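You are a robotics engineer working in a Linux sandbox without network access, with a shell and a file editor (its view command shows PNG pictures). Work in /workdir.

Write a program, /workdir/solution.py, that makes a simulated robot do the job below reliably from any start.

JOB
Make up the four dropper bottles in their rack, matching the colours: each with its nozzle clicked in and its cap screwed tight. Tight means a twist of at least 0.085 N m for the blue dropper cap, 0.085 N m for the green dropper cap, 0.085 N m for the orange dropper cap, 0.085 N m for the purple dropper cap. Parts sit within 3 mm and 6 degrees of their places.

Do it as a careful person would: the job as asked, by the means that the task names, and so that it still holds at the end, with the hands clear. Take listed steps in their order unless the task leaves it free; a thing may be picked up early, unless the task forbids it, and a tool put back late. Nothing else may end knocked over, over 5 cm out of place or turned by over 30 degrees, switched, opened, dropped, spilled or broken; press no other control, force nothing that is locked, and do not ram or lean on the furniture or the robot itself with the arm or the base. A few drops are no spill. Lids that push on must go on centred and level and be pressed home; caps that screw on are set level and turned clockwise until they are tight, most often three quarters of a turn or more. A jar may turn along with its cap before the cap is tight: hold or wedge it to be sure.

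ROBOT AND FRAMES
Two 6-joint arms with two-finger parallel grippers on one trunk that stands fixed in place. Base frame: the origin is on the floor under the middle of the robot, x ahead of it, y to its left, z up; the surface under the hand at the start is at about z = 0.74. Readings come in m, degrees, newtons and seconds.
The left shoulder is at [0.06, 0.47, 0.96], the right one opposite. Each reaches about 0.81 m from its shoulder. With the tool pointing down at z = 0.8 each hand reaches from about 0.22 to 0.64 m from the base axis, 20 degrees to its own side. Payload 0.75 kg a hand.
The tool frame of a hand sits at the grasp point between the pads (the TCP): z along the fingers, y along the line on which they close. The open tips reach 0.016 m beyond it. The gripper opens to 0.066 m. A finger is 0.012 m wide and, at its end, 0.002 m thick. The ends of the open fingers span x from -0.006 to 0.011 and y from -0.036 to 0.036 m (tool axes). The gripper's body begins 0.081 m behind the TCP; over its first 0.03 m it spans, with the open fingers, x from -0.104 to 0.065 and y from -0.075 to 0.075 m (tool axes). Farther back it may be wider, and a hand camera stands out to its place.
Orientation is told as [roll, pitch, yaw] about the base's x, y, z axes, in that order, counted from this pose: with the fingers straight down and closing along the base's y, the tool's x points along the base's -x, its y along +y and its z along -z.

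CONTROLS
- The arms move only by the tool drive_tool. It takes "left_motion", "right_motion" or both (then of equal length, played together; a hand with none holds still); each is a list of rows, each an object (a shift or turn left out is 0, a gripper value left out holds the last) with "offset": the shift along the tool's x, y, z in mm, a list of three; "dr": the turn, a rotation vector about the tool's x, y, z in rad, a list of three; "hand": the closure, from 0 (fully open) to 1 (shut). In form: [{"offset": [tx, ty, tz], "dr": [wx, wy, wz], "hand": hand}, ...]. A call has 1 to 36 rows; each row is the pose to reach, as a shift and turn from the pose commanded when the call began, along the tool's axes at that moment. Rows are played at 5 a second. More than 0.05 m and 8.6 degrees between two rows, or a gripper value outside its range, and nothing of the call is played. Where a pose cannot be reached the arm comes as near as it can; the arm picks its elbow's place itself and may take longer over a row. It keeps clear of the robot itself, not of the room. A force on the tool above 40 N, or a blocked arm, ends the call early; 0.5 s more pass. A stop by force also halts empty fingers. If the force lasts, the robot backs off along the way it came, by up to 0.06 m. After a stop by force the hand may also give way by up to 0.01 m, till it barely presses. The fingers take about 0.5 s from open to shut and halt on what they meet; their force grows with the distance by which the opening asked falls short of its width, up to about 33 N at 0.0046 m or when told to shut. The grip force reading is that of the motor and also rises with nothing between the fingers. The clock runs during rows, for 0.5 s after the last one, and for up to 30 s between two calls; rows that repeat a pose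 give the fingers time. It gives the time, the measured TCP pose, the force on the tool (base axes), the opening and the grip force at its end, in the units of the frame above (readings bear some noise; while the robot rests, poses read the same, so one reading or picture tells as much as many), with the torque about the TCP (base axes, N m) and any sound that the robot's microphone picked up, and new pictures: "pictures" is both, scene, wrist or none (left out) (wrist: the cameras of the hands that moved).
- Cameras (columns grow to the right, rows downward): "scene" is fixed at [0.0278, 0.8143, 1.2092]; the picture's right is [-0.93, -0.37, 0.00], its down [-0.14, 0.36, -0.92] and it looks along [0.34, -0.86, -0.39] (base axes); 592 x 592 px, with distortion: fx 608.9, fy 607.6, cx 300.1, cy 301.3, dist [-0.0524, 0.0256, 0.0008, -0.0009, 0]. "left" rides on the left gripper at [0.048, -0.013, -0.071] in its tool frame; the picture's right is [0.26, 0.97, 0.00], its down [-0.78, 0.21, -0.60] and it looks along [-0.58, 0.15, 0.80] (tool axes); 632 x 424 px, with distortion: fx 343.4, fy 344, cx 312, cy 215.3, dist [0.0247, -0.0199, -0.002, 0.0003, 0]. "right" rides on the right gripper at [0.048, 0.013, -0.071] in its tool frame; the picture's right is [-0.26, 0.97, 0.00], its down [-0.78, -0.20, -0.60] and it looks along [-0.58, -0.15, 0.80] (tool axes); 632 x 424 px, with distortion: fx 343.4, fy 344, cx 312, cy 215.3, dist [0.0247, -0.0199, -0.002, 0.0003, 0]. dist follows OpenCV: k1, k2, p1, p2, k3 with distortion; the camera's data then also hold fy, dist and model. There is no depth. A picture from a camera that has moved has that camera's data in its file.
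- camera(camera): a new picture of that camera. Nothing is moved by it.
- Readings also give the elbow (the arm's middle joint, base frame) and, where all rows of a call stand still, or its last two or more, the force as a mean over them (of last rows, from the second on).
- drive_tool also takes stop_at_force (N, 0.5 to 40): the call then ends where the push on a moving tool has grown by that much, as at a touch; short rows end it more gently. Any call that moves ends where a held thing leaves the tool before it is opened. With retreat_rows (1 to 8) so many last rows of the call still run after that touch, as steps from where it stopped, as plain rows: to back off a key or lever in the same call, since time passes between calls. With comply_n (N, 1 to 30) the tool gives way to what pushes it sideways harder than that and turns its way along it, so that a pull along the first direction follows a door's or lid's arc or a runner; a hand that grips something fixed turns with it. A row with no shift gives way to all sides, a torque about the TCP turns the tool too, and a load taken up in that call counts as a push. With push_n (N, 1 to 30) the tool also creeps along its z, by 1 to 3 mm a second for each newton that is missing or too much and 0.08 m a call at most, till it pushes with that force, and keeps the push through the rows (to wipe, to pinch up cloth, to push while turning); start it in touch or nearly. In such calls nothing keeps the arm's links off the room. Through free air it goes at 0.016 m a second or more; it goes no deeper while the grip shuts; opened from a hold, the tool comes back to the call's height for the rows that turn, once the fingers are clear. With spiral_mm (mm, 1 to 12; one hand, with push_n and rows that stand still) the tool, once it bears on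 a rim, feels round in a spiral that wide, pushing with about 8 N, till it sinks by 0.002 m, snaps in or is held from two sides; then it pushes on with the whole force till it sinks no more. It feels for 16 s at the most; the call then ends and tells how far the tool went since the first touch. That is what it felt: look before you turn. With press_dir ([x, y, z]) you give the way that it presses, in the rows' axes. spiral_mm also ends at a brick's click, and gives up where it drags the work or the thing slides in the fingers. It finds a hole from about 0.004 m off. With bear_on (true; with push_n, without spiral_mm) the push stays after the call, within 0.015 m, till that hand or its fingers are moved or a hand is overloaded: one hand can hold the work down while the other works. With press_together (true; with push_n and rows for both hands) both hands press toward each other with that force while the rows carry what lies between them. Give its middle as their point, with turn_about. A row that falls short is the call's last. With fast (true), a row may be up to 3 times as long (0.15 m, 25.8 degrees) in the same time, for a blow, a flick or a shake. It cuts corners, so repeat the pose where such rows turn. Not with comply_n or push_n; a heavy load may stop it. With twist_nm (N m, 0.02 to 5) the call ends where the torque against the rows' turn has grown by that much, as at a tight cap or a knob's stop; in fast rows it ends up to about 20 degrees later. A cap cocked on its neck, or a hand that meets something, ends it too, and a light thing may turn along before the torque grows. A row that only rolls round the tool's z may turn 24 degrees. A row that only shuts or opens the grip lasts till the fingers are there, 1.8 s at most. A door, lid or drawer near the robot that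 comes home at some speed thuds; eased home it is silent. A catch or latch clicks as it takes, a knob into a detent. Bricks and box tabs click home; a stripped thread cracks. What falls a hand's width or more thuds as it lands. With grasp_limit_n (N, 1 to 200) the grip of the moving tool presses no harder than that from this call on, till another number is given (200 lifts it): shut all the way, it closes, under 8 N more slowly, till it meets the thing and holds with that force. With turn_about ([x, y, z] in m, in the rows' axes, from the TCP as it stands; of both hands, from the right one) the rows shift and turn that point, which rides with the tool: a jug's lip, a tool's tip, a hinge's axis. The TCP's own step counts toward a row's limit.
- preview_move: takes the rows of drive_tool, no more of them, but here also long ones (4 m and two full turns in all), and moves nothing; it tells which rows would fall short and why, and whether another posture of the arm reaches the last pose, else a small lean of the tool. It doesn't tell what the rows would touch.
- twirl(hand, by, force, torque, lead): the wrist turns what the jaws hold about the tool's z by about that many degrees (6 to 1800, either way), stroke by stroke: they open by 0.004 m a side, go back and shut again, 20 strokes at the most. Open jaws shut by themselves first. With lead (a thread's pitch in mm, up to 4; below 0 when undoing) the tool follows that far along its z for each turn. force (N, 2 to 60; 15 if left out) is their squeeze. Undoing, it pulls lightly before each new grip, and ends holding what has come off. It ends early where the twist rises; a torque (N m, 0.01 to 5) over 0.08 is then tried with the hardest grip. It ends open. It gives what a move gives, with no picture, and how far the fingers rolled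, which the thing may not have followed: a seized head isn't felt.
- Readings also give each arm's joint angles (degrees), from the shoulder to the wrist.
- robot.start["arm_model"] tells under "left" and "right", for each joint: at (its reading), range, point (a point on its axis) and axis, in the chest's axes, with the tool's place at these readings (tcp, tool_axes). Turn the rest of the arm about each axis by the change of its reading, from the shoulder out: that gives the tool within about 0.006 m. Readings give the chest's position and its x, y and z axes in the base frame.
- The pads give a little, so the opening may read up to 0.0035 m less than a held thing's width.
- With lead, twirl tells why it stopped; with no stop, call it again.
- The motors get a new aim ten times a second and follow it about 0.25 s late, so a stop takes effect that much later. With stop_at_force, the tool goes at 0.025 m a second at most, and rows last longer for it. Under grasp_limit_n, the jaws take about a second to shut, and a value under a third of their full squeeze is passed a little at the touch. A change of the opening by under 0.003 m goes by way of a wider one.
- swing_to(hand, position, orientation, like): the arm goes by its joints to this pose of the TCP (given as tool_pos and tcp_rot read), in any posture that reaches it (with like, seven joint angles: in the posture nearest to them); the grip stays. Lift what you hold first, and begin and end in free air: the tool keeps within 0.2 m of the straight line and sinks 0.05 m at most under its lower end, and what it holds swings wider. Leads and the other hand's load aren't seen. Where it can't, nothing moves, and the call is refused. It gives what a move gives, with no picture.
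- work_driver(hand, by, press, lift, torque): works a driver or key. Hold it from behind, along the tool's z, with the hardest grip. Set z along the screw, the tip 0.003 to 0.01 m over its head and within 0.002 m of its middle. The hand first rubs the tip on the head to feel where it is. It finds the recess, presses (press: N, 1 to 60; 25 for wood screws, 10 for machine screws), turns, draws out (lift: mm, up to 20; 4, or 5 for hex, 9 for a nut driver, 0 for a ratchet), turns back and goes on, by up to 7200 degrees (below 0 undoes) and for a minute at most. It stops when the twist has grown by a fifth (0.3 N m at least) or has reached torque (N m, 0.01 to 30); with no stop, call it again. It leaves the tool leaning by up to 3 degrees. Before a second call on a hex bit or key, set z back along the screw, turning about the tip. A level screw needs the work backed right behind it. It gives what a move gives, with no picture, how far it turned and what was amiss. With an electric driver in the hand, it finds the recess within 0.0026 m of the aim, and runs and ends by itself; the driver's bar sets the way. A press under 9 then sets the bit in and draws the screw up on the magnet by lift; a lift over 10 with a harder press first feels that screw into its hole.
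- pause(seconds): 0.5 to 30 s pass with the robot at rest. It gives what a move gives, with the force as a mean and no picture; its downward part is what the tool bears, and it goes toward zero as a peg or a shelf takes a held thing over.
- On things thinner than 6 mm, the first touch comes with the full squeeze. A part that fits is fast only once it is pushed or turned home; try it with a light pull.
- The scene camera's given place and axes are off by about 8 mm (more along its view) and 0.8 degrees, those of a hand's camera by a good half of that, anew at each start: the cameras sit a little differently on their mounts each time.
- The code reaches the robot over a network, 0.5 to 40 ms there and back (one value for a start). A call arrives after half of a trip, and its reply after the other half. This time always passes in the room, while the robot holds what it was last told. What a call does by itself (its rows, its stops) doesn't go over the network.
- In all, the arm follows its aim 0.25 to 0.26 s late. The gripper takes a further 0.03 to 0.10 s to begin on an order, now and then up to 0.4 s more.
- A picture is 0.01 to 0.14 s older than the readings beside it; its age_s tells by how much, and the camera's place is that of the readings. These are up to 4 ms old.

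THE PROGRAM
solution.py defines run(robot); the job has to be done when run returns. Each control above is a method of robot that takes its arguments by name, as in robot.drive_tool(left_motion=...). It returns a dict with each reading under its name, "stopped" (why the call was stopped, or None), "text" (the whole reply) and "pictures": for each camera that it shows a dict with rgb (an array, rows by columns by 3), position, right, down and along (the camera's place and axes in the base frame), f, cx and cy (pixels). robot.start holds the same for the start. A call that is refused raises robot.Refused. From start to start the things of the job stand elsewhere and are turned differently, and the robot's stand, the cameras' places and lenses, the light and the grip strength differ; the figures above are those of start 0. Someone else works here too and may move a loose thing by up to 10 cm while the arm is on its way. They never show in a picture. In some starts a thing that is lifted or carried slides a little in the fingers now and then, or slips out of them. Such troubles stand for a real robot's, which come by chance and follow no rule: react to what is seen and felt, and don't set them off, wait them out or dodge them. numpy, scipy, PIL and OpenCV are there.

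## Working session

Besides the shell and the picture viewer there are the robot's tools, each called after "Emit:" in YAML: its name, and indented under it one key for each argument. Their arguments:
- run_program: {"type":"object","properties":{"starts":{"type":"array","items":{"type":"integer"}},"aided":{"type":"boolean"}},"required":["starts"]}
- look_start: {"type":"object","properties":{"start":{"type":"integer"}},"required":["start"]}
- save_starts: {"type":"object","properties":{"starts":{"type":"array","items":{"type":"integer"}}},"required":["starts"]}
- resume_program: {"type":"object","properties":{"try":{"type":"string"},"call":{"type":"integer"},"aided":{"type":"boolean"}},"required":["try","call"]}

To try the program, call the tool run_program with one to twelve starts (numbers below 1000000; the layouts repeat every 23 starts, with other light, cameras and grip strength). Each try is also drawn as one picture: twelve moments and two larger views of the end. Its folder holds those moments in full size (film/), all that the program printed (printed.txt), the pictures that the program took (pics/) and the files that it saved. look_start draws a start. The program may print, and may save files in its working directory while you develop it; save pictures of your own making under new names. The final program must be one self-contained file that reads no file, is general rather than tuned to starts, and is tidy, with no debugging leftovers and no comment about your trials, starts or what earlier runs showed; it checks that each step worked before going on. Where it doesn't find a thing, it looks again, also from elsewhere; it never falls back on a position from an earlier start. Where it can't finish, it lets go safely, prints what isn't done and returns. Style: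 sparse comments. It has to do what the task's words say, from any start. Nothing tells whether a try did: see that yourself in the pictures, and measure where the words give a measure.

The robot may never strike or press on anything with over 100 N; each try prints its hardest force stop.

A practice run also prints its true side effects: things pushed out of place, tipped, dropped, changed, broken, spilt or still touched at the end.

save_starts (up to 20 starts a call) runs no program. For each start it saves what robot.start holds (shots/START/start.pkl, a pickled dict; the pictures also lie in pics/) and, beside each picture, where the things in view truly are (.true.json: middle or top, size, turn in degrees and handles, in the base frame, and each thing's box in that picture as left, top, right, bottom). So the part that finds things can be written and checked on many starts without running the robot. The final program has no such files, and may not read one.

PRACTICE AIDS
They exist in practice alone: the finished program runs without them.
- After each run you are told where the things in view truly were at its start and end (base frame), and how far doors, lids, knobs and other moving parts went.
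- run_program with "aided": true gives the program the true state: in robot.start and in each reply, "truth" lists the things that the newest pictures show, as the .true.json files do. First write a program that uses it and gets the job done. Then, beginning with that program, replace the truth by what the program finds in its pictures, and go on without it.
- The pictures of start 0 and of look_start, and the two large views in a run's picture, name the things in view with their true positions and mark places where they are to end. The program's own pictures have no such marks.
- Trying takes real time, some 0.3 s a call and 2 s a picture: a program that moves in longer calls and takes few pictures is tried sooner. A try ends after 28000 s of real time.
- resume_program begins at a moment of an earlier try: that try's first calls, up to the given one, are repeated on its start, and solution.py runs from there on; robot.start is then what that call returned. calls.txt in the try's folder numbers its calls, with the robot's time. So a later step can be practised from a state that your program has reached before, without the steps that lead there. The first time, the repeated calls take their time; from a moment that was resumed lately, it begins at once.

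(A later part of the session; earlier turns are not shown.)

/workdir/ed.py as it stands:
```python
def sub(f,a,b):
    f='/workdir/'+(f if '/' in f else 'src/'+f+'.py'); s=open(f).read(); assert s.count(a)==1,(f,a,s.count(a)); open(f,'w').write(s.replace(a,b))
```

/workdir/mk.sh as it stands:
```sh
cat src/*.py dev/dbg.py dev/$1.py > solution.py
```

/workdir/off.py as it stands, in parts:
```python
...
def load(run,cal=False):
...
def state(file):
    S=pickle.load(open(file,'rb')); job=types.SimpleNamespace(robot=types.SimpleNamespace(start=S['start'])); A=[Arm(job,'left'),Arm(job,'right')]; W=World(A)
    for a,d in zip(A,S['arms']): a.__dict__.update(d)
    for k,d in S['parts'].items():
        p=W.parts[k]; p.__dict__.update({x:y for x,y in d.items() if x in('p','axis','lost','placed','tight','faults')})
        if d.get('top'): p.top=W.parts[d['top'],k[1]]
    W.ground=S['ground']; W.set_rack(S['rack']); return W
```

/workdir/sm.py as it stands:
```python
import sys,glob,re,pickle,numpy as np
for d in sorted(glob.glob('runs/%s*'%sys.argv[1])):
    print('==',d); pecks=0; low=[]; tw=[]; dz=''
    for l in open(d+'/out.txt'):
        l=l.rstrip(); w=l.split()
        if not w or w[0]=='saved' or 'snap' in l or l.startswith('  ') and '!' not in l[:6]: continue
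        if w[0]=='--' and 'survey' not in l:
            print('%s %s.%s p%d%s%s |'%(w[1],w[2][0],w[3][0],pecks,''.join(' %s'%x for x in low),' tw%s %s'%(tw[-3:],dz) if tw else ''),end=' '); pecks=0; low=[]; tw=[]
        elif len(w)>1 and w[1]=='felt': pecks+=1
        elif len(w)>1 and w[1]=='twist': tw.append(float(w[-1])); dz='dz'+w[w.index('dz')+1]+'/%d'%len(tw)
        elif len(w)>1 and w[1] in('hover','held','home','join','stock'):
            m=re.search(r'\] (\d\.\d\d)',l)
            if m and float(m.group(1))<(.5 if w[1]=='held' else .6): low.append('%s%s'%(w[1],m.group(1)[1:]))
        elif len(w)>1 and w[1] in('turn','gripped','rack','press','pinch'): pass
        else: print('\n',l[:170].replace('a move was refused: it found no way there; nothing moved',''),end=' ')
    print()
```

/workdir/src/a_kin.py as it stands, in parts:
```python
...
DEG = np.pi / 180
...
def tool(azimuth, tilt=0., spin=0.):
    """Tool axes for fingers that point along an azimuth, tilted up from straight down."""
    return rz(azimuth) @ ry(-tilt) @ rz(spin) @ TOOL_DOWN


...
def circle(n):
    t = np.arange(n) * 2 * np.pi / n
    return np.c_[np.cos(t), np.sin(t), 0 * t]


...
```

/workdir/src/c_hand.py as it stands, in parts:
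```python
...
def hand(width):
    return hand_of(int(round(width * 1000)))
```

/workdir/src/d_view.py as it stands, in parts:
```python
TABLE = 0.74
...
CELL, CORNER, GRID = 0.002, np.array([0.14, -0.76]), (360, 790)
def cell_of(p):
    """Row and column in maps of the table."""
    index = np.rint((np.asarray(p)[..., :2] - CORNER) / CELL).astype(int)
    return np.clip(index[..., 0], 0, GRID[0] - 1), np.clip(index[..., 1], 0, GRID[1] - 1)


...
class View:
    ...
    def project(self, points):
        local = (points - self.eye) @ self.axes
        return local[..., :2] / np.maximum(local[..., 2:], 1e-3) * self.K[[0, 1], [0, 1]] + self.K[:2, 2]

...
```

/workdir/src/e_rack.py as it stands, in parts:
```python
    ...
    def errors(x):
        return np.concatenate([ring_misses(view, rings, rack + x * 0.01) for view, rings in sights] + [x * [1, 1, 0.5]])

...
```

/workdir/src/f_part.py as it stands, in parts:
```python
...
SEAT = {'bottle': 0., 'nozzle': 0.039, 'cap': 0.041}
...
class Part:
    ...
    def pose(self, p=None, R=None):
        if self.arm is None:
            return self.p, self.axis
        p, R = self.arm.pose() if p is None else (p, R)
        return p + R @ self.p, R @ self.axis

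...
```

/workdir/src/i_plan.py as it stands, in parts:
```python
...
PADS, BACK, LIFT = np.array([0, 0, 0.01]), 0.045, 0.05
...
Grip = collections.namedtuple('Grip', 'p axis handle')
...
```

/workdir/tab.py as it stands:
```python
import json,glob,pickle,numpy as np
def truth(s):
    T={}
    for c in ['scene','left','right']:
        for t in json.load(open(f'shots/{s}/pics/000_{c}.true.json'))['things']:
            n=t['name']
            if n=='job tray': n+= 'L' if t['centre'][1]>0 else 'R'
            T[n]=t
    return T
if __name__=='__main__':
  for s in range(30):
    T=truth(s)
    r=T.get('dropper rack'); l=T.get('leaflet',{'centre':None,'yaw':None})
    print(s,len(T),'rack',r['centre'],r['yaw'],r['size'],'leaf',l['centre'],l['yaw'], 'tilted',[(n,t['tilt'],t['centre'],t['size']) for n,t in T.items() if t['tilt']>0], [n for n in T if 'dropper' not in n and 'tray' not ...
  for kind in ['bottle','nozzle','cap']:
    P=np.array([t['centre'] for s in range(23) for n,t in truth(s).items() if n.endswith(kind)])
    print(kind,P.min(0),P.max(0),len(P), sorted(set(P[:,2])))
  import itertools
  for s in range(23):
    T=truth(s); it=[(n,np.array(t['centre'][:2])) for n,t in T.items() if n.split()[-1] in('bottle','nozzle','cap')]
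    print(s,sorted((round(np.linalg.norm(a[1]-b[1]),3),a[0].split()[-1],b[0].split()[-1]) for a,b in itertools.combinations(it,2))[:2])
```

```bash
cd /workdir; grep -v -e twist -e turn runs/041_start49/out.txt | grep -e purple -e FAULT -e pinch -e '!' | cut -c1-190; cat pic.py cl.py lg.py
```

```text
482 hover purple nozzle [ 652.3 -210.2  752.3] 0.92 err [-1.7 -1.2  0.3] t0 y138 
488 pinch 0.0
488 pinch 0.0
489 FAULT Fault the purple nozzle is not in the fingers @ check_grip < close_on < pick < fetch < attempt
510 stock purple bottle [608.2   5.1 779.7] 0.71 err [-1.8 -1.9 -0.3] t0 y116 
-- 510 purple nozzle clock 0 real 48
516 hover purple nozzle [ 648.7 -209.   754.7] 0.25 err [-19.3 -23.    7.7] t101 y154 
-- 516 purple nozzle clock 0 real 59
519 hover purple nozzle [ 666.5 -187.2  746.8] 0.82 err [-1.5 -1.2 -0.2] t101 y154 
525 FAULT Blocked the right hand is held up @ settle < close_on < pick < fetch < attempt
544 stock purple bottle [608.2   5.4 779.9] 0.69 err [-1.8 -1.6 -0.1] t0 y116 
-- 544 purple nozzle clock 0 real 95
1157 hover purple nozzle [ 667.4 -187.7  746.6] 0.84 err [-1.6 -1.7  0.6] t101 y153 
1166 FAULT Blocked the right hand is held up @ settle < close_on < pick < fetch < attempt
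1186 stock purple bottle [608.3   5.1 779.5] 0.79 err [-1.7 -1.9 -0.5] t0 y116 
-- 1186 purple nozzle clock 0 real 1362
1192 hover purple nozzle [ 669.3 -188.   746.3] 0.83 err [-1.7 -1.   0.3] t101 y154 
1201 FAULT Blocked the right hand is held up @ settle < close_on < pick < fetch < attempt
1220 stock purple bottle [608.2   4.9 779.4] 0.80 err [-1.8 -2.1 -0.6] t0 y116 
-- 1220 purple nozzle clock 0 real 1411
1226 hover purple nozzle [ 671.2 -188.9  746.4] 0.83 err [-1.8 -0.9  0.4] t101 y153 
1232 FAULT Blocked the right hand is held up @ settle < close_on < pick < fetch < attempt
1251 stock purple bottle [608.5   4.9 779.2] 0.79 err [-1.5 -2.1 -0.8] t0 y116 
-- 1251 purple nozzle clock 0 real 1457
1257 hover purple nozzle [ 673.3 -189.7  746.4] 0.87 err [-0.7 -0.7  0.4] t101 y154 
1263 FAULT Blocked the right hand is held up @ settle < close_on < pick < fetch < attempt
1282 stock purple bottle [608.1   5.1 779.4] 0.79 err [-1.9 -1.9 -0.6] t0 y116 
-- 1282 purple nozzle clock 0 real 1502
1298 stock purple bottle [608.2   5.  779.7] 0.79 err [-1.8 -2.  -0.3] t0 y116 
UNDONE ['the purple nozzle is not clicked in', 'the purple cap is not screwed tight']
import sys,pickle,glob,cv2
from mont import mont
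ims=[]
for a in sys.argv[1:]:
    r,k=a.split(':'); D=pickle.load(open(glob.glob('runs/%s*/data.pkl'%r)[0],'rb'))
    for n in k.split(','): ims.append((D['pics'][int(n)] if int(n)<0 else next(p for p in D['pics'] if p[0]==int(n)))[2]['rgb'][...,::-1].copy())
mont(ims,'v/m.png',min(3 if len(ims)>4 else 2,len(ims)),0.8 if len(ims)>4 else 1)
from off import *
import sys
np.set_printoptions(precision=1,suppress=True,linewidth=200)
D=pickle.load(open(glob.glob('runs/%s/data.pkl'%sys.argv[1])[0],'rb')); n0=int(sys.argv[2]) if '-' not in sys.argv[2] else 0
for rng in [a for a in sys.argv[2:] if '-' in a]:
    a,b=map(int,rng.split('-'))
    for n in range(a,b+1):
        what,kw,r,pre,q=D['log'][n-1-n0]
        if what in('pause','camera'): continue
        name=kw.get('hand') or ('left' if 'left_motion' in kw else 'right'); i=name=='right'
        tq=pre[i][3]
        print(n,what[:5],name[0],np.array(r[name+'_tool_pos'])*1e3,'q',q[i]/DEG,'tgt-q',(tq-q[i])/DEG,'F',np.array(r[name+'_contact_force']).round(),'w %.1f'%(r[name+'_grip_width']*1e3))
    print()
import sys,glob
d=glob.glob('runs/%s'%sys.argv[1])[0]
for rng in sys.argv[2:]:
    a,b=map(int,rng.split('-'))
    for l in open(d+'/out.txt'):
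        w=[x for x in l.split() if x.isdigit()]
        if w and a<=int(w[0])<=b and not l.startswith('saved') and ' turn ' not in l: print(l.rstrip()[:150])
    print('..')
```

```bash
cd /workdir; python cl.py 041_start49 476 477-490 517-526; python cl.py 040_start49 476 483-495; python pic.py 041:482,519
```

```text
477 swing l [ 513.4  378.4 1016.9] q [-12.4   8.2  90.    2.5  63.2   1. ] tgt-q [-0.   0.   0.1 -0.1 -0.1  0.1] F [14. -4.  1.] w 22.7
478 swing l [ 289.2  531.1 1083.7] q [ 14.8 -24.9 109.9   0.1  92.   -0.2] tgt-q [ 0.2 -0.1  0.1 -0.1  0.   0.2] F [8. 2. 4.] w 22.7
479 swing r [ 514.3 -384.9  990. ] q [ -0.7  10.7  95.4  31.2  61.2 -44. ] tgt-q [-0.   0.2 -0.3 -0.   0.2 -0.2] F [-10.   0.  -1.] w 23.4
480 swing r [ 630.1 -239.4  798. ] q [ 13.5  47.2  79.8  62.1  30.9 -87.8] tgt-q [-0.1  0.   0.1  0.4 -0.1 -0.3] F [-11.  -3.   5.] w 23.4
483 drive r [ 644.9 -222.1  776.1] q [ 15.1  52.9  73.1  60.6  30.  -84.8] tgt-q [-0.  -0.   0.1  0.2  0.  -0.2] F [-12.  -3.   6.] w 23.4
484 drive r [ 649.4 -215.5  767.3] q [ 15.7  55.   70.5  60.   29.7 -83.6] tgt-q [-0.   0.  -0.1  0.   0.2 -0. ] F [-13.  -4.   6.] w 23.4
485 drive r [ 651.1 -215.6  765.6] q [ 15.6  55.5  69.9  59.8  29.7 -83.4] tgt-q [ 0.1 -0.  -0.   0.1  0.2 -0. ] F [-13.  -4.   6.] w 23.4
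486 drive r [ 650.1 -212.6  765.9] q [ 15.9  55.5  69.8  59.9  29.9 -83.3] tgt-q [-0.1 -0.1  0.1 -0.1  0.  -0.1] F [ 3.  1. -3.] w 23.4
487 drive r [ 650.1 -213.1  765.8] q [ 15.9  55.5  70.   60.   29.8 -83.7] tgt-q [-0.1 -0.  -0.  -0.1  0.1  0.2] F [ 4.  1. -2.] w 23.4
488 drive r [ 650.2 -214.5  765.7] q [ 15.7  55.5  69.9  59.5  30.  -83.4] tgt-q [ 0.1  0.   0.1  0.5 -0.2 -0.2] F [ 2.  1. -2.] w 0.0
489 drive r [ 650.2 -214.5  765.8] q [ 15.7  55.5  69.9  59.5  30.  -83.4] tgt-q [ 0.1  0.   0.1  0.5 -0.2 -0.2] F [ 1.  0. -2.] w 0.0
490 drive r [ 650.2 -214.7  765.7] q [ 15.7  55.5  69.8  59.2  30.  -83.1] tgt-q [ 0.  -0.   0.1  0.3 -0.1 -0.3] F [-6. -0. -0.] w 0.0

517 swing r [ 649.9 -209.6  788.7] q [ 17.4  53.6  65.2  38.9  34.8 -61.5] tgt-q [-0.1 -0.  -0.1  0.   0.1  0. ] F [-16.  -4.   4.] w 23.2
520 drive r [ 661.1 -195.5  763.7] q [ 18.2  60.6  55.7  36.7  38.  -59.7] tgt-q [-0.   0.  -0.3 -0.1  0.3  0.2] F [-18.  -5.   5.] w 23.2
521 drive r [ 668.3 -192.   759.2] q [ 18.3  62.9  52.1  35.6  38.6 -57.8] tgt-q [ 0.3  0.3  0.1  0.3 -0.  -0.4] F [-19.  -6.   7.] w 23.0
522 drive r [ 669.9 -191.5  759.3] q [ 18.3  63.3  51.3  35.4  38.9 -57.6] tgt-q [ 0.3  0.4  0.2  0.3 -0.2 -0.3] F [-20.  -7.   7.] w 23.0
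523 drive r [ 670.1 -191.4  759.2] q [ 18.2  63.3  51.3  36.1  38.8 -57.9] tgt-q [ 0.4  0.3  0.2 -0.4 -0.1 -0.1] F [ 5. -1. 11.] w 23.2
524 drive r [ 670.1 -191.3  759.1] q [ 18.3  63.4  51.3  35.8  38.8 -58. ] tgt-q [ 0.4  0.3  0.2 -0.1 -0.1  0. ] F [-2. -4. 13.] w 23.3
525 drive r [ 670.5 -191.5  758.9] q [ 18.1  63.6  50.7  36.   39.4 -57.5] tgt-q [ 0.5  0.   0.8 -0.3 -0.7 -0.5] F [-16.  -9.  17.] w 22.8
526 drive r [ 670.6 -190.9  760.7] q [ 18.1  63.6  50.3  36.   39.9 -57.4] tgt-q [ 0.  -0.   0.4  0.  -0.5 -0.1] F [-4. -1.  0.] w 22.7

483 drive r [ 644.7 -221.8  775.8] q [ 15.   53.   73.   60.9  30.2 -85.2] tgt-q [ 0.  -0.   0.  -0.1 -0.1  0.2] F [-13.  -3.   6.] w 23.2
484 drive r [ 650.3 -216.1  766.6] q [ 15.5  55.3  70.3  60.1  29.9 -83.9] tgt-q [ 0.1 -0.1  0.  -0.2  0.   0.3] F [-13.  -4.   6.] w 23.2
485 drive r [ 651.3 -215.   765.2] q [ 15.6  55.7  69.7  59.9  29.9 -83.6] tgt-q [ 0.1 -0.1  0.1 -0.1  0.   0.2] F [-12.  -4.   6.] w 23.2
486 drive r [ 649.6 -211.3  765.9] q [ 15.8  55.7  69.7  60.7  30.3 -83.4] tgt-q [-0.1 -0.1  0.1 -0.9 -0.4  0. ] F [ 4.  1. -3.] w 23.2
487 drive r [ 650.4 -214.   765.3] q [ 15.6  55.7  69.7  60.   30.3 -83. ] tgt-q [ 0.1 -0.1  0.1 -0.2 -0.4 -0.4] F [-2. -0. -1.] w 23.2
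490 drive r [ 652.2 -215.   765.8] q [ 15.6  55.7  69.7  60.3  29.7 -83.4] tgt-q [ 0.   0.  -0.  -0.3  0.5  0.3] F [ 3.  1. -0.] w 13.7
493 drive r [ 652.  -215.3  765.7] q [ 15.6  55.6  69.7  60.1  29.7 -83.3] tgt-q [ 0.   0.1 -0.1 -0.1  0.6  0.2] F [2. 1. 0.] w 12.6
```

View /workdir/v/m.png

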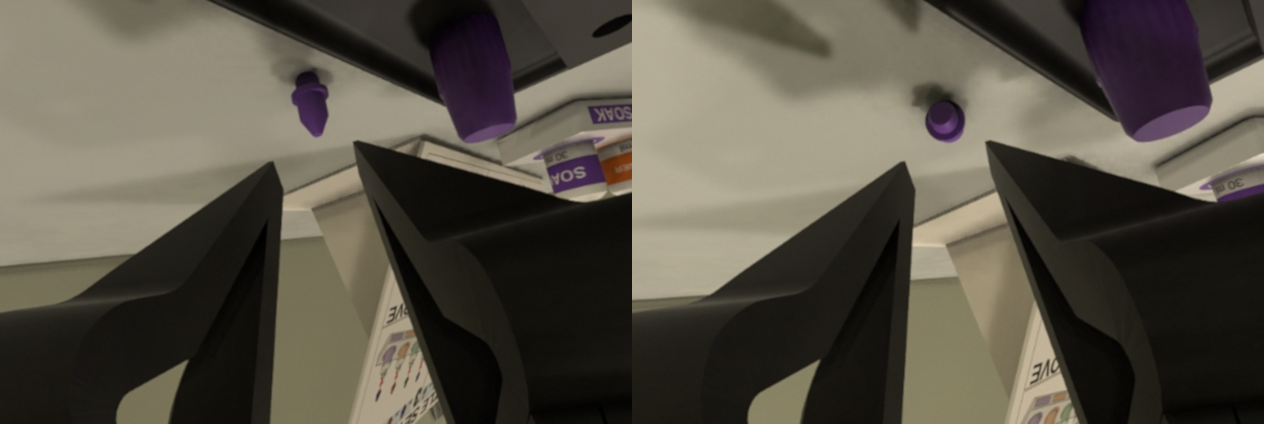

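```bash
cd /workdir; cat > t61.py <<'EOF'
from off import *
D,A,V=load('runs/040_start49',True)
ims=[]
for v in V[-3:]:
    k=5; c=v.project(v.tcp+v.tool@np.array([.003,0,.012])); size=620
    im=cv2.warpAffine(v.rgb[...,::-1].copy(),np.array([[k,0,size/2-k*c[0]],[0,k,size/2-k*c[1]]]),(size,size),flags=cv2.INTER_CUBIC); im=((im/255.)**.6*255).astype(np.uint8)
    for s in(-1,1):
        for x in range(-6,12,2):
            for z,col in((16,(0,255,255)),(8,(0,255,0)),(0,(255,0,0))):
                u=(v.project(v.tcp+v.tool@np.array([x/1e3,s*(v.width/2+.0005),z/1e3]))-c)*k+size/2
                cv2.circle(im,tuple(int(a) for a in u),3 if x==0 else 1,col,-1)
    ims.append(im)
cv2.imwrite('v/m.png',np.hstack(ims[:2]))
EOF
python t61.py; grep -h "gripped .* nozzle" runs/03[3-9]_*/out.txt | sed -E 's/.*lean (-?[0-9]+)\/\S+ w ([0-9.]+).*/\1 \2/' | sort -n | awk '{a[$1]=a[$1]" "$2} END{for(k in a)print k":"a[k]}' | sort -n
```

```text
-115: 11.2 11.6
-102: 12.1
-90: 10.0
-52: 13.2
-1: 9.6
-0: 10.0 9.7 9.7 9.9 9.9 9.9
0: 10.0 10.0 10.1 10.1 9.5 9.5 9.9 9.9
5: 10.0 10.0 9.8
6: 10.0 10.0 10.0 10.1 9.3 9.3 9.7 9.7 9.8 9.8 9.8 9.8 9.8 9.9
11: 10.0
12: 10.0 10.1 10.1 10.2 9.5 9.5 9.6 9.6 9.6 9.8 9.9 9.9
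17: 9.6 9.7
18: 10.0 10.0 10.0 10.0 10.1 10.1 10.2 9.7 9.8 9.8 9.8 9.8 9.9 9.9
19: 9.4
24: 10.0 10.0 10.1 10.2 9.2 9.4 9.5 9.5 9.6 9.7 9.7 9.8 9.8 9.8 9.9
25: 10.4
28: 9.9
29: 9.8 9.8 9.9 9.9 9.9
30: 9.5
34: 9.8
35: 10.1 10.3 9.4 9.7 9.8 9.8 9.9 9.9
36: 9.7
40: 10.0 10.1 10.1 10.2 9.5 9.6 9.9
44: 9.9
45: 9.5 9.6 9.6 9.7 9.7 9.9
59: 12.9 13.1
60: 12.9 12.9 13.2
62: 13.1
63: 13.0
90: 12.9 13.2
114: 13.0
115: 13.0
```

View /workdir/v/m.png

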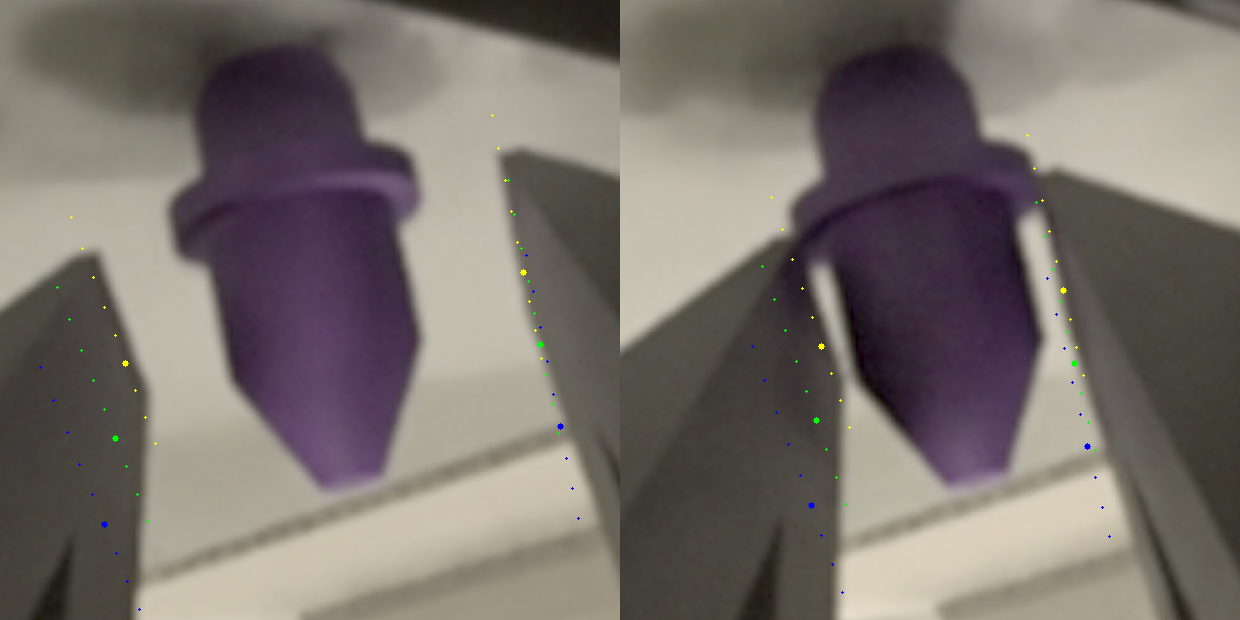

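```bash
cd /workdir; cat > t62.py <<'EOF'
from off import *
D,A,V=load('runs/041_start49',True)
W=state('runs/041_start49/n516.pkl'); arm=W.arms[1]
np.set_printoptions(precision=1,suppress=True)
for n in list(range(486,489))+list(range(520,527))+[1164,1165,1166]:
    what,kw,r,pre,q=D['log'][n-1-476]; p,R=arm.pose(q[1]); sk=p+hand(.023).skin@R.T; g=sk[:,2]-W.heights[cell_of(sk)]; i=np.argsort(g)[:40]
    far=[k for k in i if hand(.023).skin[k,2]<0][:1]
    print(n,p*1e3,'z',R[:,2]*100,'y',R[:,1]*100,'tip %.1f'%((p+R@[.0077,0,.016])[2]*1e3),'gap',g[i[0]]*1e3//1,hand(.023).skin[i[0]]*1e3,[(g[k]*1e3//1,hand(.023).skin[k]*1e3,sk[k]*1e3) for k in far],np.array(r['right_contact_force']),np.array(r['right_wrist_torque'])*100)
print(arm.errors[:6]/DEG,arm.errors[6:9]*1e3,arm.errors[11:14]*1e3)
im=np.clip((W.heights-TABLE)*8000,0,255).astype(np.uint8); im=cv2.cvtColor(im,cv2.COLOR_GRAY2BGR); k=4
im=cv2.resize(im,None,fx=k,fy=k,interpolation=cv2.INTER_NEAREST)
what,kw,r,pre,q=D['log'][525-1-476]; p,R=arm.pose(q[1]); sk=p+hand(.023).skin@R.T
for s in sk:
    if s[2]<.775: cv2.circle(im,(int((s[1]-CORNER[1])/CELL*k),int((s[0]-CORNER[0])/CELL*k)),2,(0,0,255) if s[2]<.757 else (0,255,0),-1)
cv2.imwrite('v/m.png',im[100*k:330*k,170*k:400*k][::-1,::-1])
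EOF
python t62.py
```

```text
486 [ 647.8 -214.6  766.5] z [ 41.9  57.1 -70.6] y [-80.6  59.2   0.1] tip 749.7 gap 8.0 [12.  21.5 -4. ] [(np.float64(8.0), array([12. , 21.5, -4. ]), array([ 623.8, -210.9,  760.8]))] [ 3.1  1.3 -3.3] [-19. -22. -20.]
487 [ 647.9 -215.1  766.4] z [ 42.   57.  -70.6] y [-80.7  59.1  -0.3] tip 749.6 gap 8.0 [12.  21.5 -4. ] [(np.float64(8.0), array([12. , 21.5, -4. ]), array([ 623.8, -211.5,  760.7]))] [ 4.1  0.7 -1.5] [13. 16.  5.]
488 [ 647.9 -216.5  766.3] z [ 41.8  56.8 -70.9] y [-80.8  58.9  -0.4] tip 749.5 gap 8.0 [12.  21.5 -4. ] [(np.float64(8.0), array([12. , 21.5, -4. ]), array([ 623.9, -213. ,  760.6]))] [ 1.9  1.  -2.1] [ -7. -15. -20.]
520 [ 658.8 -198.   763.9] z [ 34.3  50.1 -79.5] y [-82.1  57.    0.5] tip 746.6 gap 7.0 [  6.  -13.5  16. ] [(np.float64(14.0), array([ 15. ,  25.5, -14. ]), array([ 626.2, -200.2,  766.1]))] [-18.4  -5.2   5. ] [  6. -24. -22.]
521 [ 666.1 -194.5  759.4] z [ 34.9  50.  -79.3] y [-81.7  57.7   0.4] tip 742.1 gap 3.0 [  6.  -13.5  16. ] [(np.float64(15.0), array([ 12. , -21.5,  -4. ]), array([ 676.7, -216.6,  755.2]))] [-18.9  -6.4   7.3] [  6. -23. -19.]
522 [ 667.7 -194.   759.5] z [ 35.1  50.  -79.2] y [-81.7  57.6   0.2] tip 742.2 gap 3.0 [  6.  -13.5  16. ] [(np.float64(15.0), array([ 12. , -21.5,  -4. ]), array([ 678.3, -216.1,  755.3]))] [-19.5  -7.4   7.2] [  4. -28. -26.]
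523 [ 667.9 -193.9  759.4] z [ 35.1  50.6 -78.8] y [-81.5  57.9   0.9] tip 742.1 gap 3.0 [  6.  -13.5  16. ] [(np.float64(15.0), array([ 12. , -21.5,  -4. ]), array([ 678.5, -216. ,  755. ]))] [ 5.2 -0.9 10.8] [-20. -11.  -3.]
524 [ 667.9 -193.8  759.3] z [ 35.1  50.4 -78.9] y [-81.8  57.6   0.4] tip 742.0 gap 2.0 [  6.  -13.5  16. ] [(np.float64(15.0), array([ 12. , -21.5,  -4. ]), array([ 678.6, -215.9,  755.1]))] [-2.  -3.5 13. ] [0. 1. 6.]
525 [ 668.3 -194.   759.2] z [ 34.6  50.7 -78.9] y [-81.4  58.    1.6] tip 741.8 gap 2.0 [  6.  -13.5  16. ] [(np.float64(14.0), array([ 12. , -21.5,  -4. ]), array([ 678.8, -216.1,  754.6]))] [-15.9  -9.3  17. ] [-31. -40. -19.]
526 [ 668.4 -193.4  761. ] z [ 34.3  51.  -78.9] y [-81.6  57.7   1.9] tip 743.6 gap 4.0 [  6.  -13.5  16. ] [(np.float64(16.0), array([ 12. , -21.5,  -4. ]), array([ 679. , -215.5,  756.3]))] [-4.1 -1.3  0.1] [-6. 11. 10.]
1164 [ 669.8 -194.5  759.3] z [ 34.7  51.7 -78.3] y [-82.1  57.1   1.3] tip 742.0 gap 2.0 [  6.  -13.5  16. ] [(np.float64(14.0), array([ 12. , -21.5,  -4. ]), array([ 680.6, -216.5,  754.7]))] [ 8.7 -2.7 10.6] [-24.   1.   5.]
1165 [ 669.8 -194.4  759.4] z [ 34.3  52.  -78.2] y [-82.2  57.    1.8] tip 742.1 gap 2.0 [  6.  -13.5  16. ] [(np.float64(14.0), array([ 12. , -21.5,  -4. ]), array([ 680.6, -216.3,  754.7]))] [ 3.3 -4.2 13.3] [-23. -22.  -6.]
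1166 [ 669.6 -194.4  759.4] z [ 34.   52.5 -78. ] y [-82.2  56.9   2.5] tip 742.1 gap 2.0 [  6.  -13.5  16. ] [(np.float64(14.0), array([ 12. , -21.5,  -4. ]), array([ 680.4, -216.4,  754.5]))] [-6.1 -5.5 15.7] [-23. -59. -23.]
[-0.1 -0.5  0.3  0.1  0.5 -1.5] [-1.  -1.7 -1.5] [ 2.9 -2.3 -0.9]
```

```bash
cd /workdir; cat > /tmp/p.py <<'EOF'
from ed import sub
sub('i_plan','''    along = {'bottle': 0.004 * upright, 'cap': -0.0055 + SEAT['cap'] * part.capped,
             'nozzle': 0.006 * (abs(s) + abs(c)) - 0.001 if upright else 0.002}[handle]
    offset = 0.0035 * np.sign(s) * (part.kind == 'nozzle' and not upright and abs(lean) < 63)
    return Grip(PADS - axis * along + offset * np.array([-c, 0, s]), axis, handle)
''','''    along, across = 0.004 * upright if handle == 'bottle' else SEAT['cap'] * part.capped - 0.0055, 0
    if handle == 'nozzle':  # The lower corner of the fingertips keeps just off the collar, or off the table.
        along = 0.006 * c + max(0.008 * s, -0.003 * s) - 0.001 if upright else 0.002
        across = -0.0015 if upright else np.sign(s) * min(0.0035, 0.007 * abs(c))
    return Grip(PADS - axis * along + across * np.array([-c, 0, s]), axis, handle)
''')
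EOF
python /tmp/p.py; sh mk.sh g3; cat t24.py | head -40
```

```text
from off import *
from tab import truth
import time,sys
def tpose(t):
    y=t['yaw']*DEG; k=t['tilt']*DEG
    return np.array(t['centre']),np.array([np.sin(k)*np.cos(y),np.sin(k)*np.sin(y),np.cos(k)])
AX={8:-13,21:178,11:105,6:0,20:0}
def world_of(s):
    T=truth(s); W=World([L,Rr]); r=T['dropper rack']; rack=np.r_[r['centre'][:2],r['yaw']*DEG]; G=np.full(GRID,TABLE)
    for k in('job trayL','job trayR'):
        if k in T:
            i=within_box(np.array(T[k]['centre']),T[k]['yaw']*DEG,T[k]['size'][:2]); G[i>-.002]=TRAY_RIM; G[i>.008]=TRAY_FLOOR
            if k[-1]=='R': G[(i>0)&(abs((CELLS-T[k]['centre'][:2])@heading(T[k]['yaw']*DEG+np.pi/2)[:2]-.047)<.019)]=TRAY_STRIP
    l=T.get('leaflet')
    if l:
        loc=(CELLS-l['centre'][:2])@rz(l['yaw']*DEG)[:2,:2]; G=np.where(abs(loc[...,0])<.225,np.maximum(G,np.minimum(TABLE+(loc[...,1]+.103)*1.5,1.01)),G)
    W.ground=G; W.set_rack(rack)
    for (k,c),P in W.parts.items():
        t=T.get('%s dropper %s'%(c,k))
        if t: P.p,P.axis=tpose(t)
        if t and t['tilt']==101: P.axis=rz(AX.get(s,0)*DEG)@ry(101*DEG)@UP
    return W
if __name__=='__main__':
  L.q,Rr.q=L.rest,Rr.rest
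  for s in map(int,sys.argv[1:]) if sys.argv[1:] else range(23):
    W=world_of(s); out=''; t0=time.time()
    def go(P,direct=True):
        global out
        for n in range(5 if direct else 1):
            try: arm,g,q,to=Planner(W,P).plan(direct)
            except TypeError: out+='FAIL(%s %s)'%(P.name,P.p); return None,None
            out+='%s%.0f'%(arm.name[0],lean_of(g.axis)/DEG)+('!' if q[2]<50*DEG else '')
            if to is None: return arm,g
            P.p,P.axis=to
    for P in W.parts.values():
        if P.kind!='bottle' and P.p is not None and Planner(W,P).shut_in(): out+=' move %s:'%P.name; go(P,False)
    for (k,c),P in W.parts.items():
        out+=' '
        if P.p is None: out+='?'
        else: go(P)
```

Emit:
resume_program:
  try: "039_start49"
  call: 476
  aided: true

```text
start 49: the program ran to its end; ended at 1563 s after 916 calls; force stops 0; side effects: none; picture: runs/042_start49/film.png
truly, at the start (base frame, m): dropper rack middle [0.567, 0.083, 0.751], turned -62.0 degrees; blue dropper bottle middle [0.449, 0.2, 0.774], turned 176.0 degrees; green dropper bottle middle [0.356, 0.044, 0.774], turned 169.0 degrees; orange dropper bottle middle [0.653, 0.407, 0.774], turned 121.0 degrees; purple dropper bottle middle [0.429, 0.435, 0.778], turned 151.0 degrees; blue dropper nozzle middle [0.522, -0.331, 0.752], turned -97.0 degrees; blue dropper cap middle [0.394, -0.175, 0.758], turned 158.0 degrees; green dropper nozzle middle [0.461, -0.374, 0.752], turned 129.0 degrees; green dropper cap middle [0.51, -0.388, 0.758], turned -90.0 degrees; orange dropper nozzle middle [0.457, -0.241, 0.756], turned -101.0 degrees; orange dropper cap middle [0.43, 0.086, 0.758], turned -24.0 degrees; purple dropper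 nozzle middle [0.654, -0.209, 0.752], turned 138.0 degrees; purple dropper cap middle [0.606, -0.18, 0.762], turned -94.0 degrees; job tray middle [0.525, -0.223, 0.748], turned -90.0 degrees
truly, at the end (base frame, m): dropper rack middle [0.568, 0.083, 0.751], turned -62.0 degrees; blue dropper bottle middle [0.53, 0.162, 0.78], turned 6.0 degrees; green dropper bottle middle [0.556, 0.11, 0.78], turned 109.0 degrees; orange dropper bottle middle [0.584, 0.059, 0.78], turned -39.0 degrees; purple dropper bottle middle [0.611, 0.008, 0.78], turned -46.0 degrees; blue dropper cap middle [0.53, 0.162, 0.82], turned -54.0 degrees; green dropper cap middle [0.556, 0.11, 0.82], turned 146.0 degrees; orange dropper cap middle [0.584, 0.059, 0.82], turned 108.0 degrees; purple dropper cap middle [0.611, 0.008, 0.82], turned -151.0 degrees; job tray middle [0.489, 0.384, 0.746], turned -99.0 degrees
```

```bash
cd /workdir; python sm.py 042; grep -e pinch -e "nozzle" runs/042_start49/out.txt | cut -c1-170; time python t24.py
```

```text
== runs/042_start49
507 p.n p1 | 531 b.c p0 | 592 b.c p1 | 622 g.c p0 | 717 g.c p3 | 745 p.c p0 held.40 | 859 p.c p1 | 955 o.c p1 | 1067 p.b p1 tw[0.18, 0.19, 0.14] dz41/24 | 1167 o.b p1 tw[0.16, 0.23, 0.27] dz40/17 | 1265 g.b p1 tw[0.16, 0.21, 0.17] dz41/15 | 1373 b.b p1 tw[0.15, 0.27, 0.22] dz41/23 | 
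 UNDONE [] 
 calls 1392 pics 53 clock 1563 real 1694 cpu 30 
482 hover purple nozzle [ 652.5 -210.2  752.1] 0.92 err [-1.5 -1.2  0.1] t0 y138 
486 pinch 10.4
486 pinch 10.4
487 gripped purple nozzle  0.0  r loc [ 8.1  0.  15.6] lean 45/0 w 9.7 F 0
493 held purple nozzle [607.    8.1 845.4] 0.57 err [-1.  -0.9 -0.6] t1 y126 r loc [ 8.   0.  15.9] lean 45/0 w 9.7 F 5
499 felt purple nozzle [607.6   4.3 825.2] 5.6 err [-1.4 -1.7  0.2] t1 y127 rel [-1.  0.] bt1 F 6
502 press 16 purple nozzle [606.1   5.3 818.7] -1.0 err [-1.9 -1.7 -1.3] t1 y127 rel [-1.  1.] bt3 F 12
-- 507 purple nozzle clock 0 real 65
0 7s  l0 l6 l18 l24r6 l24 l12 r18 r18 r0l6 r24 r18 r24 | l0 l12 r18 r6
1 8s  l12 l0 l0 l18 r45 r40 r35 r29 r24l24 r12l6 r35 r29 | l18 l6 l0 l0
2 10s  l24 l29 l-35 l6r12 r0l29 r45 r24 r12 r0l29 r0l29 r24 r12 | l29 l29 l35 r12
3 23s  l6 l18 l29 l0r45 r0l24 r6l24 r0l35 r45 r6l18 ? l29 r18r45 | l12 l24 l29 r45!
4 8s  l0 l6 l18 l0r18 l29! l24 l29 r35 r6l6 l6 r24 r24 | l0 l6 l18 r18
5 5s  l29 l18 l18 l12 r45 r40 r18 r29 l35 r35 r18 r6 | l29 l24 l18 r6
6 13s  r35 r12 l0r0 r18 r6 r12 r0 r102r59r0 r6 r0 r0 r0 | r6 r0 r0 r0
7 7s  l0 l0 l18 l24 r35 r29 l24 l24 r35 l45 r29 r29 | l0 l0 l12 r29
8 17s  l0 l0 l12 l18 r18l12 r-102r59l12 l18 r24 r6l6 r29l6 r6l12 r29 | l0 l6 l12 r24
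9 9s  l0 l0 l6 l0 l24 r24 l0 l24 r18 l0 r6l18 r0l6 | l0 l0 l0 l0
10 8s  l6 l18 l0r29 l0r35 r24 r24 l35 r29 r24 r29 r29 r29 | l6 l24 r29 r35
11 12s  l0 l0 l6 l18 l18 r-114r59r45 l6 l18 l0 l6 r29 r18 | l0 l0 l6 r18
12 9s  l0 l6 l0 l0 l12 l24 l35 l0 r0l0 r40l0 l0 r6l0 | l0 l0 l0 l0
13 11s  l6 l0 l0 l6 l0 r29l0 l0 l6 r12l6 r12l0 l18 l24 | l0 l0 l0 l6
14 13s  l0 l0 l0 l6 r40 r18l6 r0l12 r18l12 r35 l0 r29l0 l18 | l0 l0 l0 l12
15 7s  l40 l24 l6 l0 r18 l45 r18 r12 r18 r24 r24 r12 | r18 r18 l12 l0
16 15s  l0 l12 l18 l29 r35 r40 r45 r29l40 l29 r40 l24 r0l29 | l0 l12 l24 l29!
17 23s  move blue nozzle:l40 move green cap:r35 l0 l12 l18 l0r24 l6 l18 r40 r24 r135l59l6 l12 r0l18 r29 | l12 l12 l29 r29
18 8s  l0 l6 l6 l12 r29l0 l18 r35 l18 r0l6 l0 r29 r18 | l0 l0 l6 r24
19 10s  l18 l18 l12 l6 r0 r18 r35 r0l6 r0 r12 r29 r0l6 | r0 r18 l12 l6
20 18s  l0r35 r29 l35 l29 r40 r-102r59r24 r18 r0 r-135r62r45 l45 l35 r0 | r45 r29 r12 r6
21 14s  l29 l18 r24 l29r0 r-102r59l12 r24 r12 r6 r6l12 r24 r12 r6 | l12 l24 r12 r6
22 10s  l6 l6 l18 l6r0 r35 r24 r12 r0 r0l18 r18 r12 l24r0 | l0 l12 r12 r0
real	4m26.627s
user	4m9.308s
sys	0m0.401s
```

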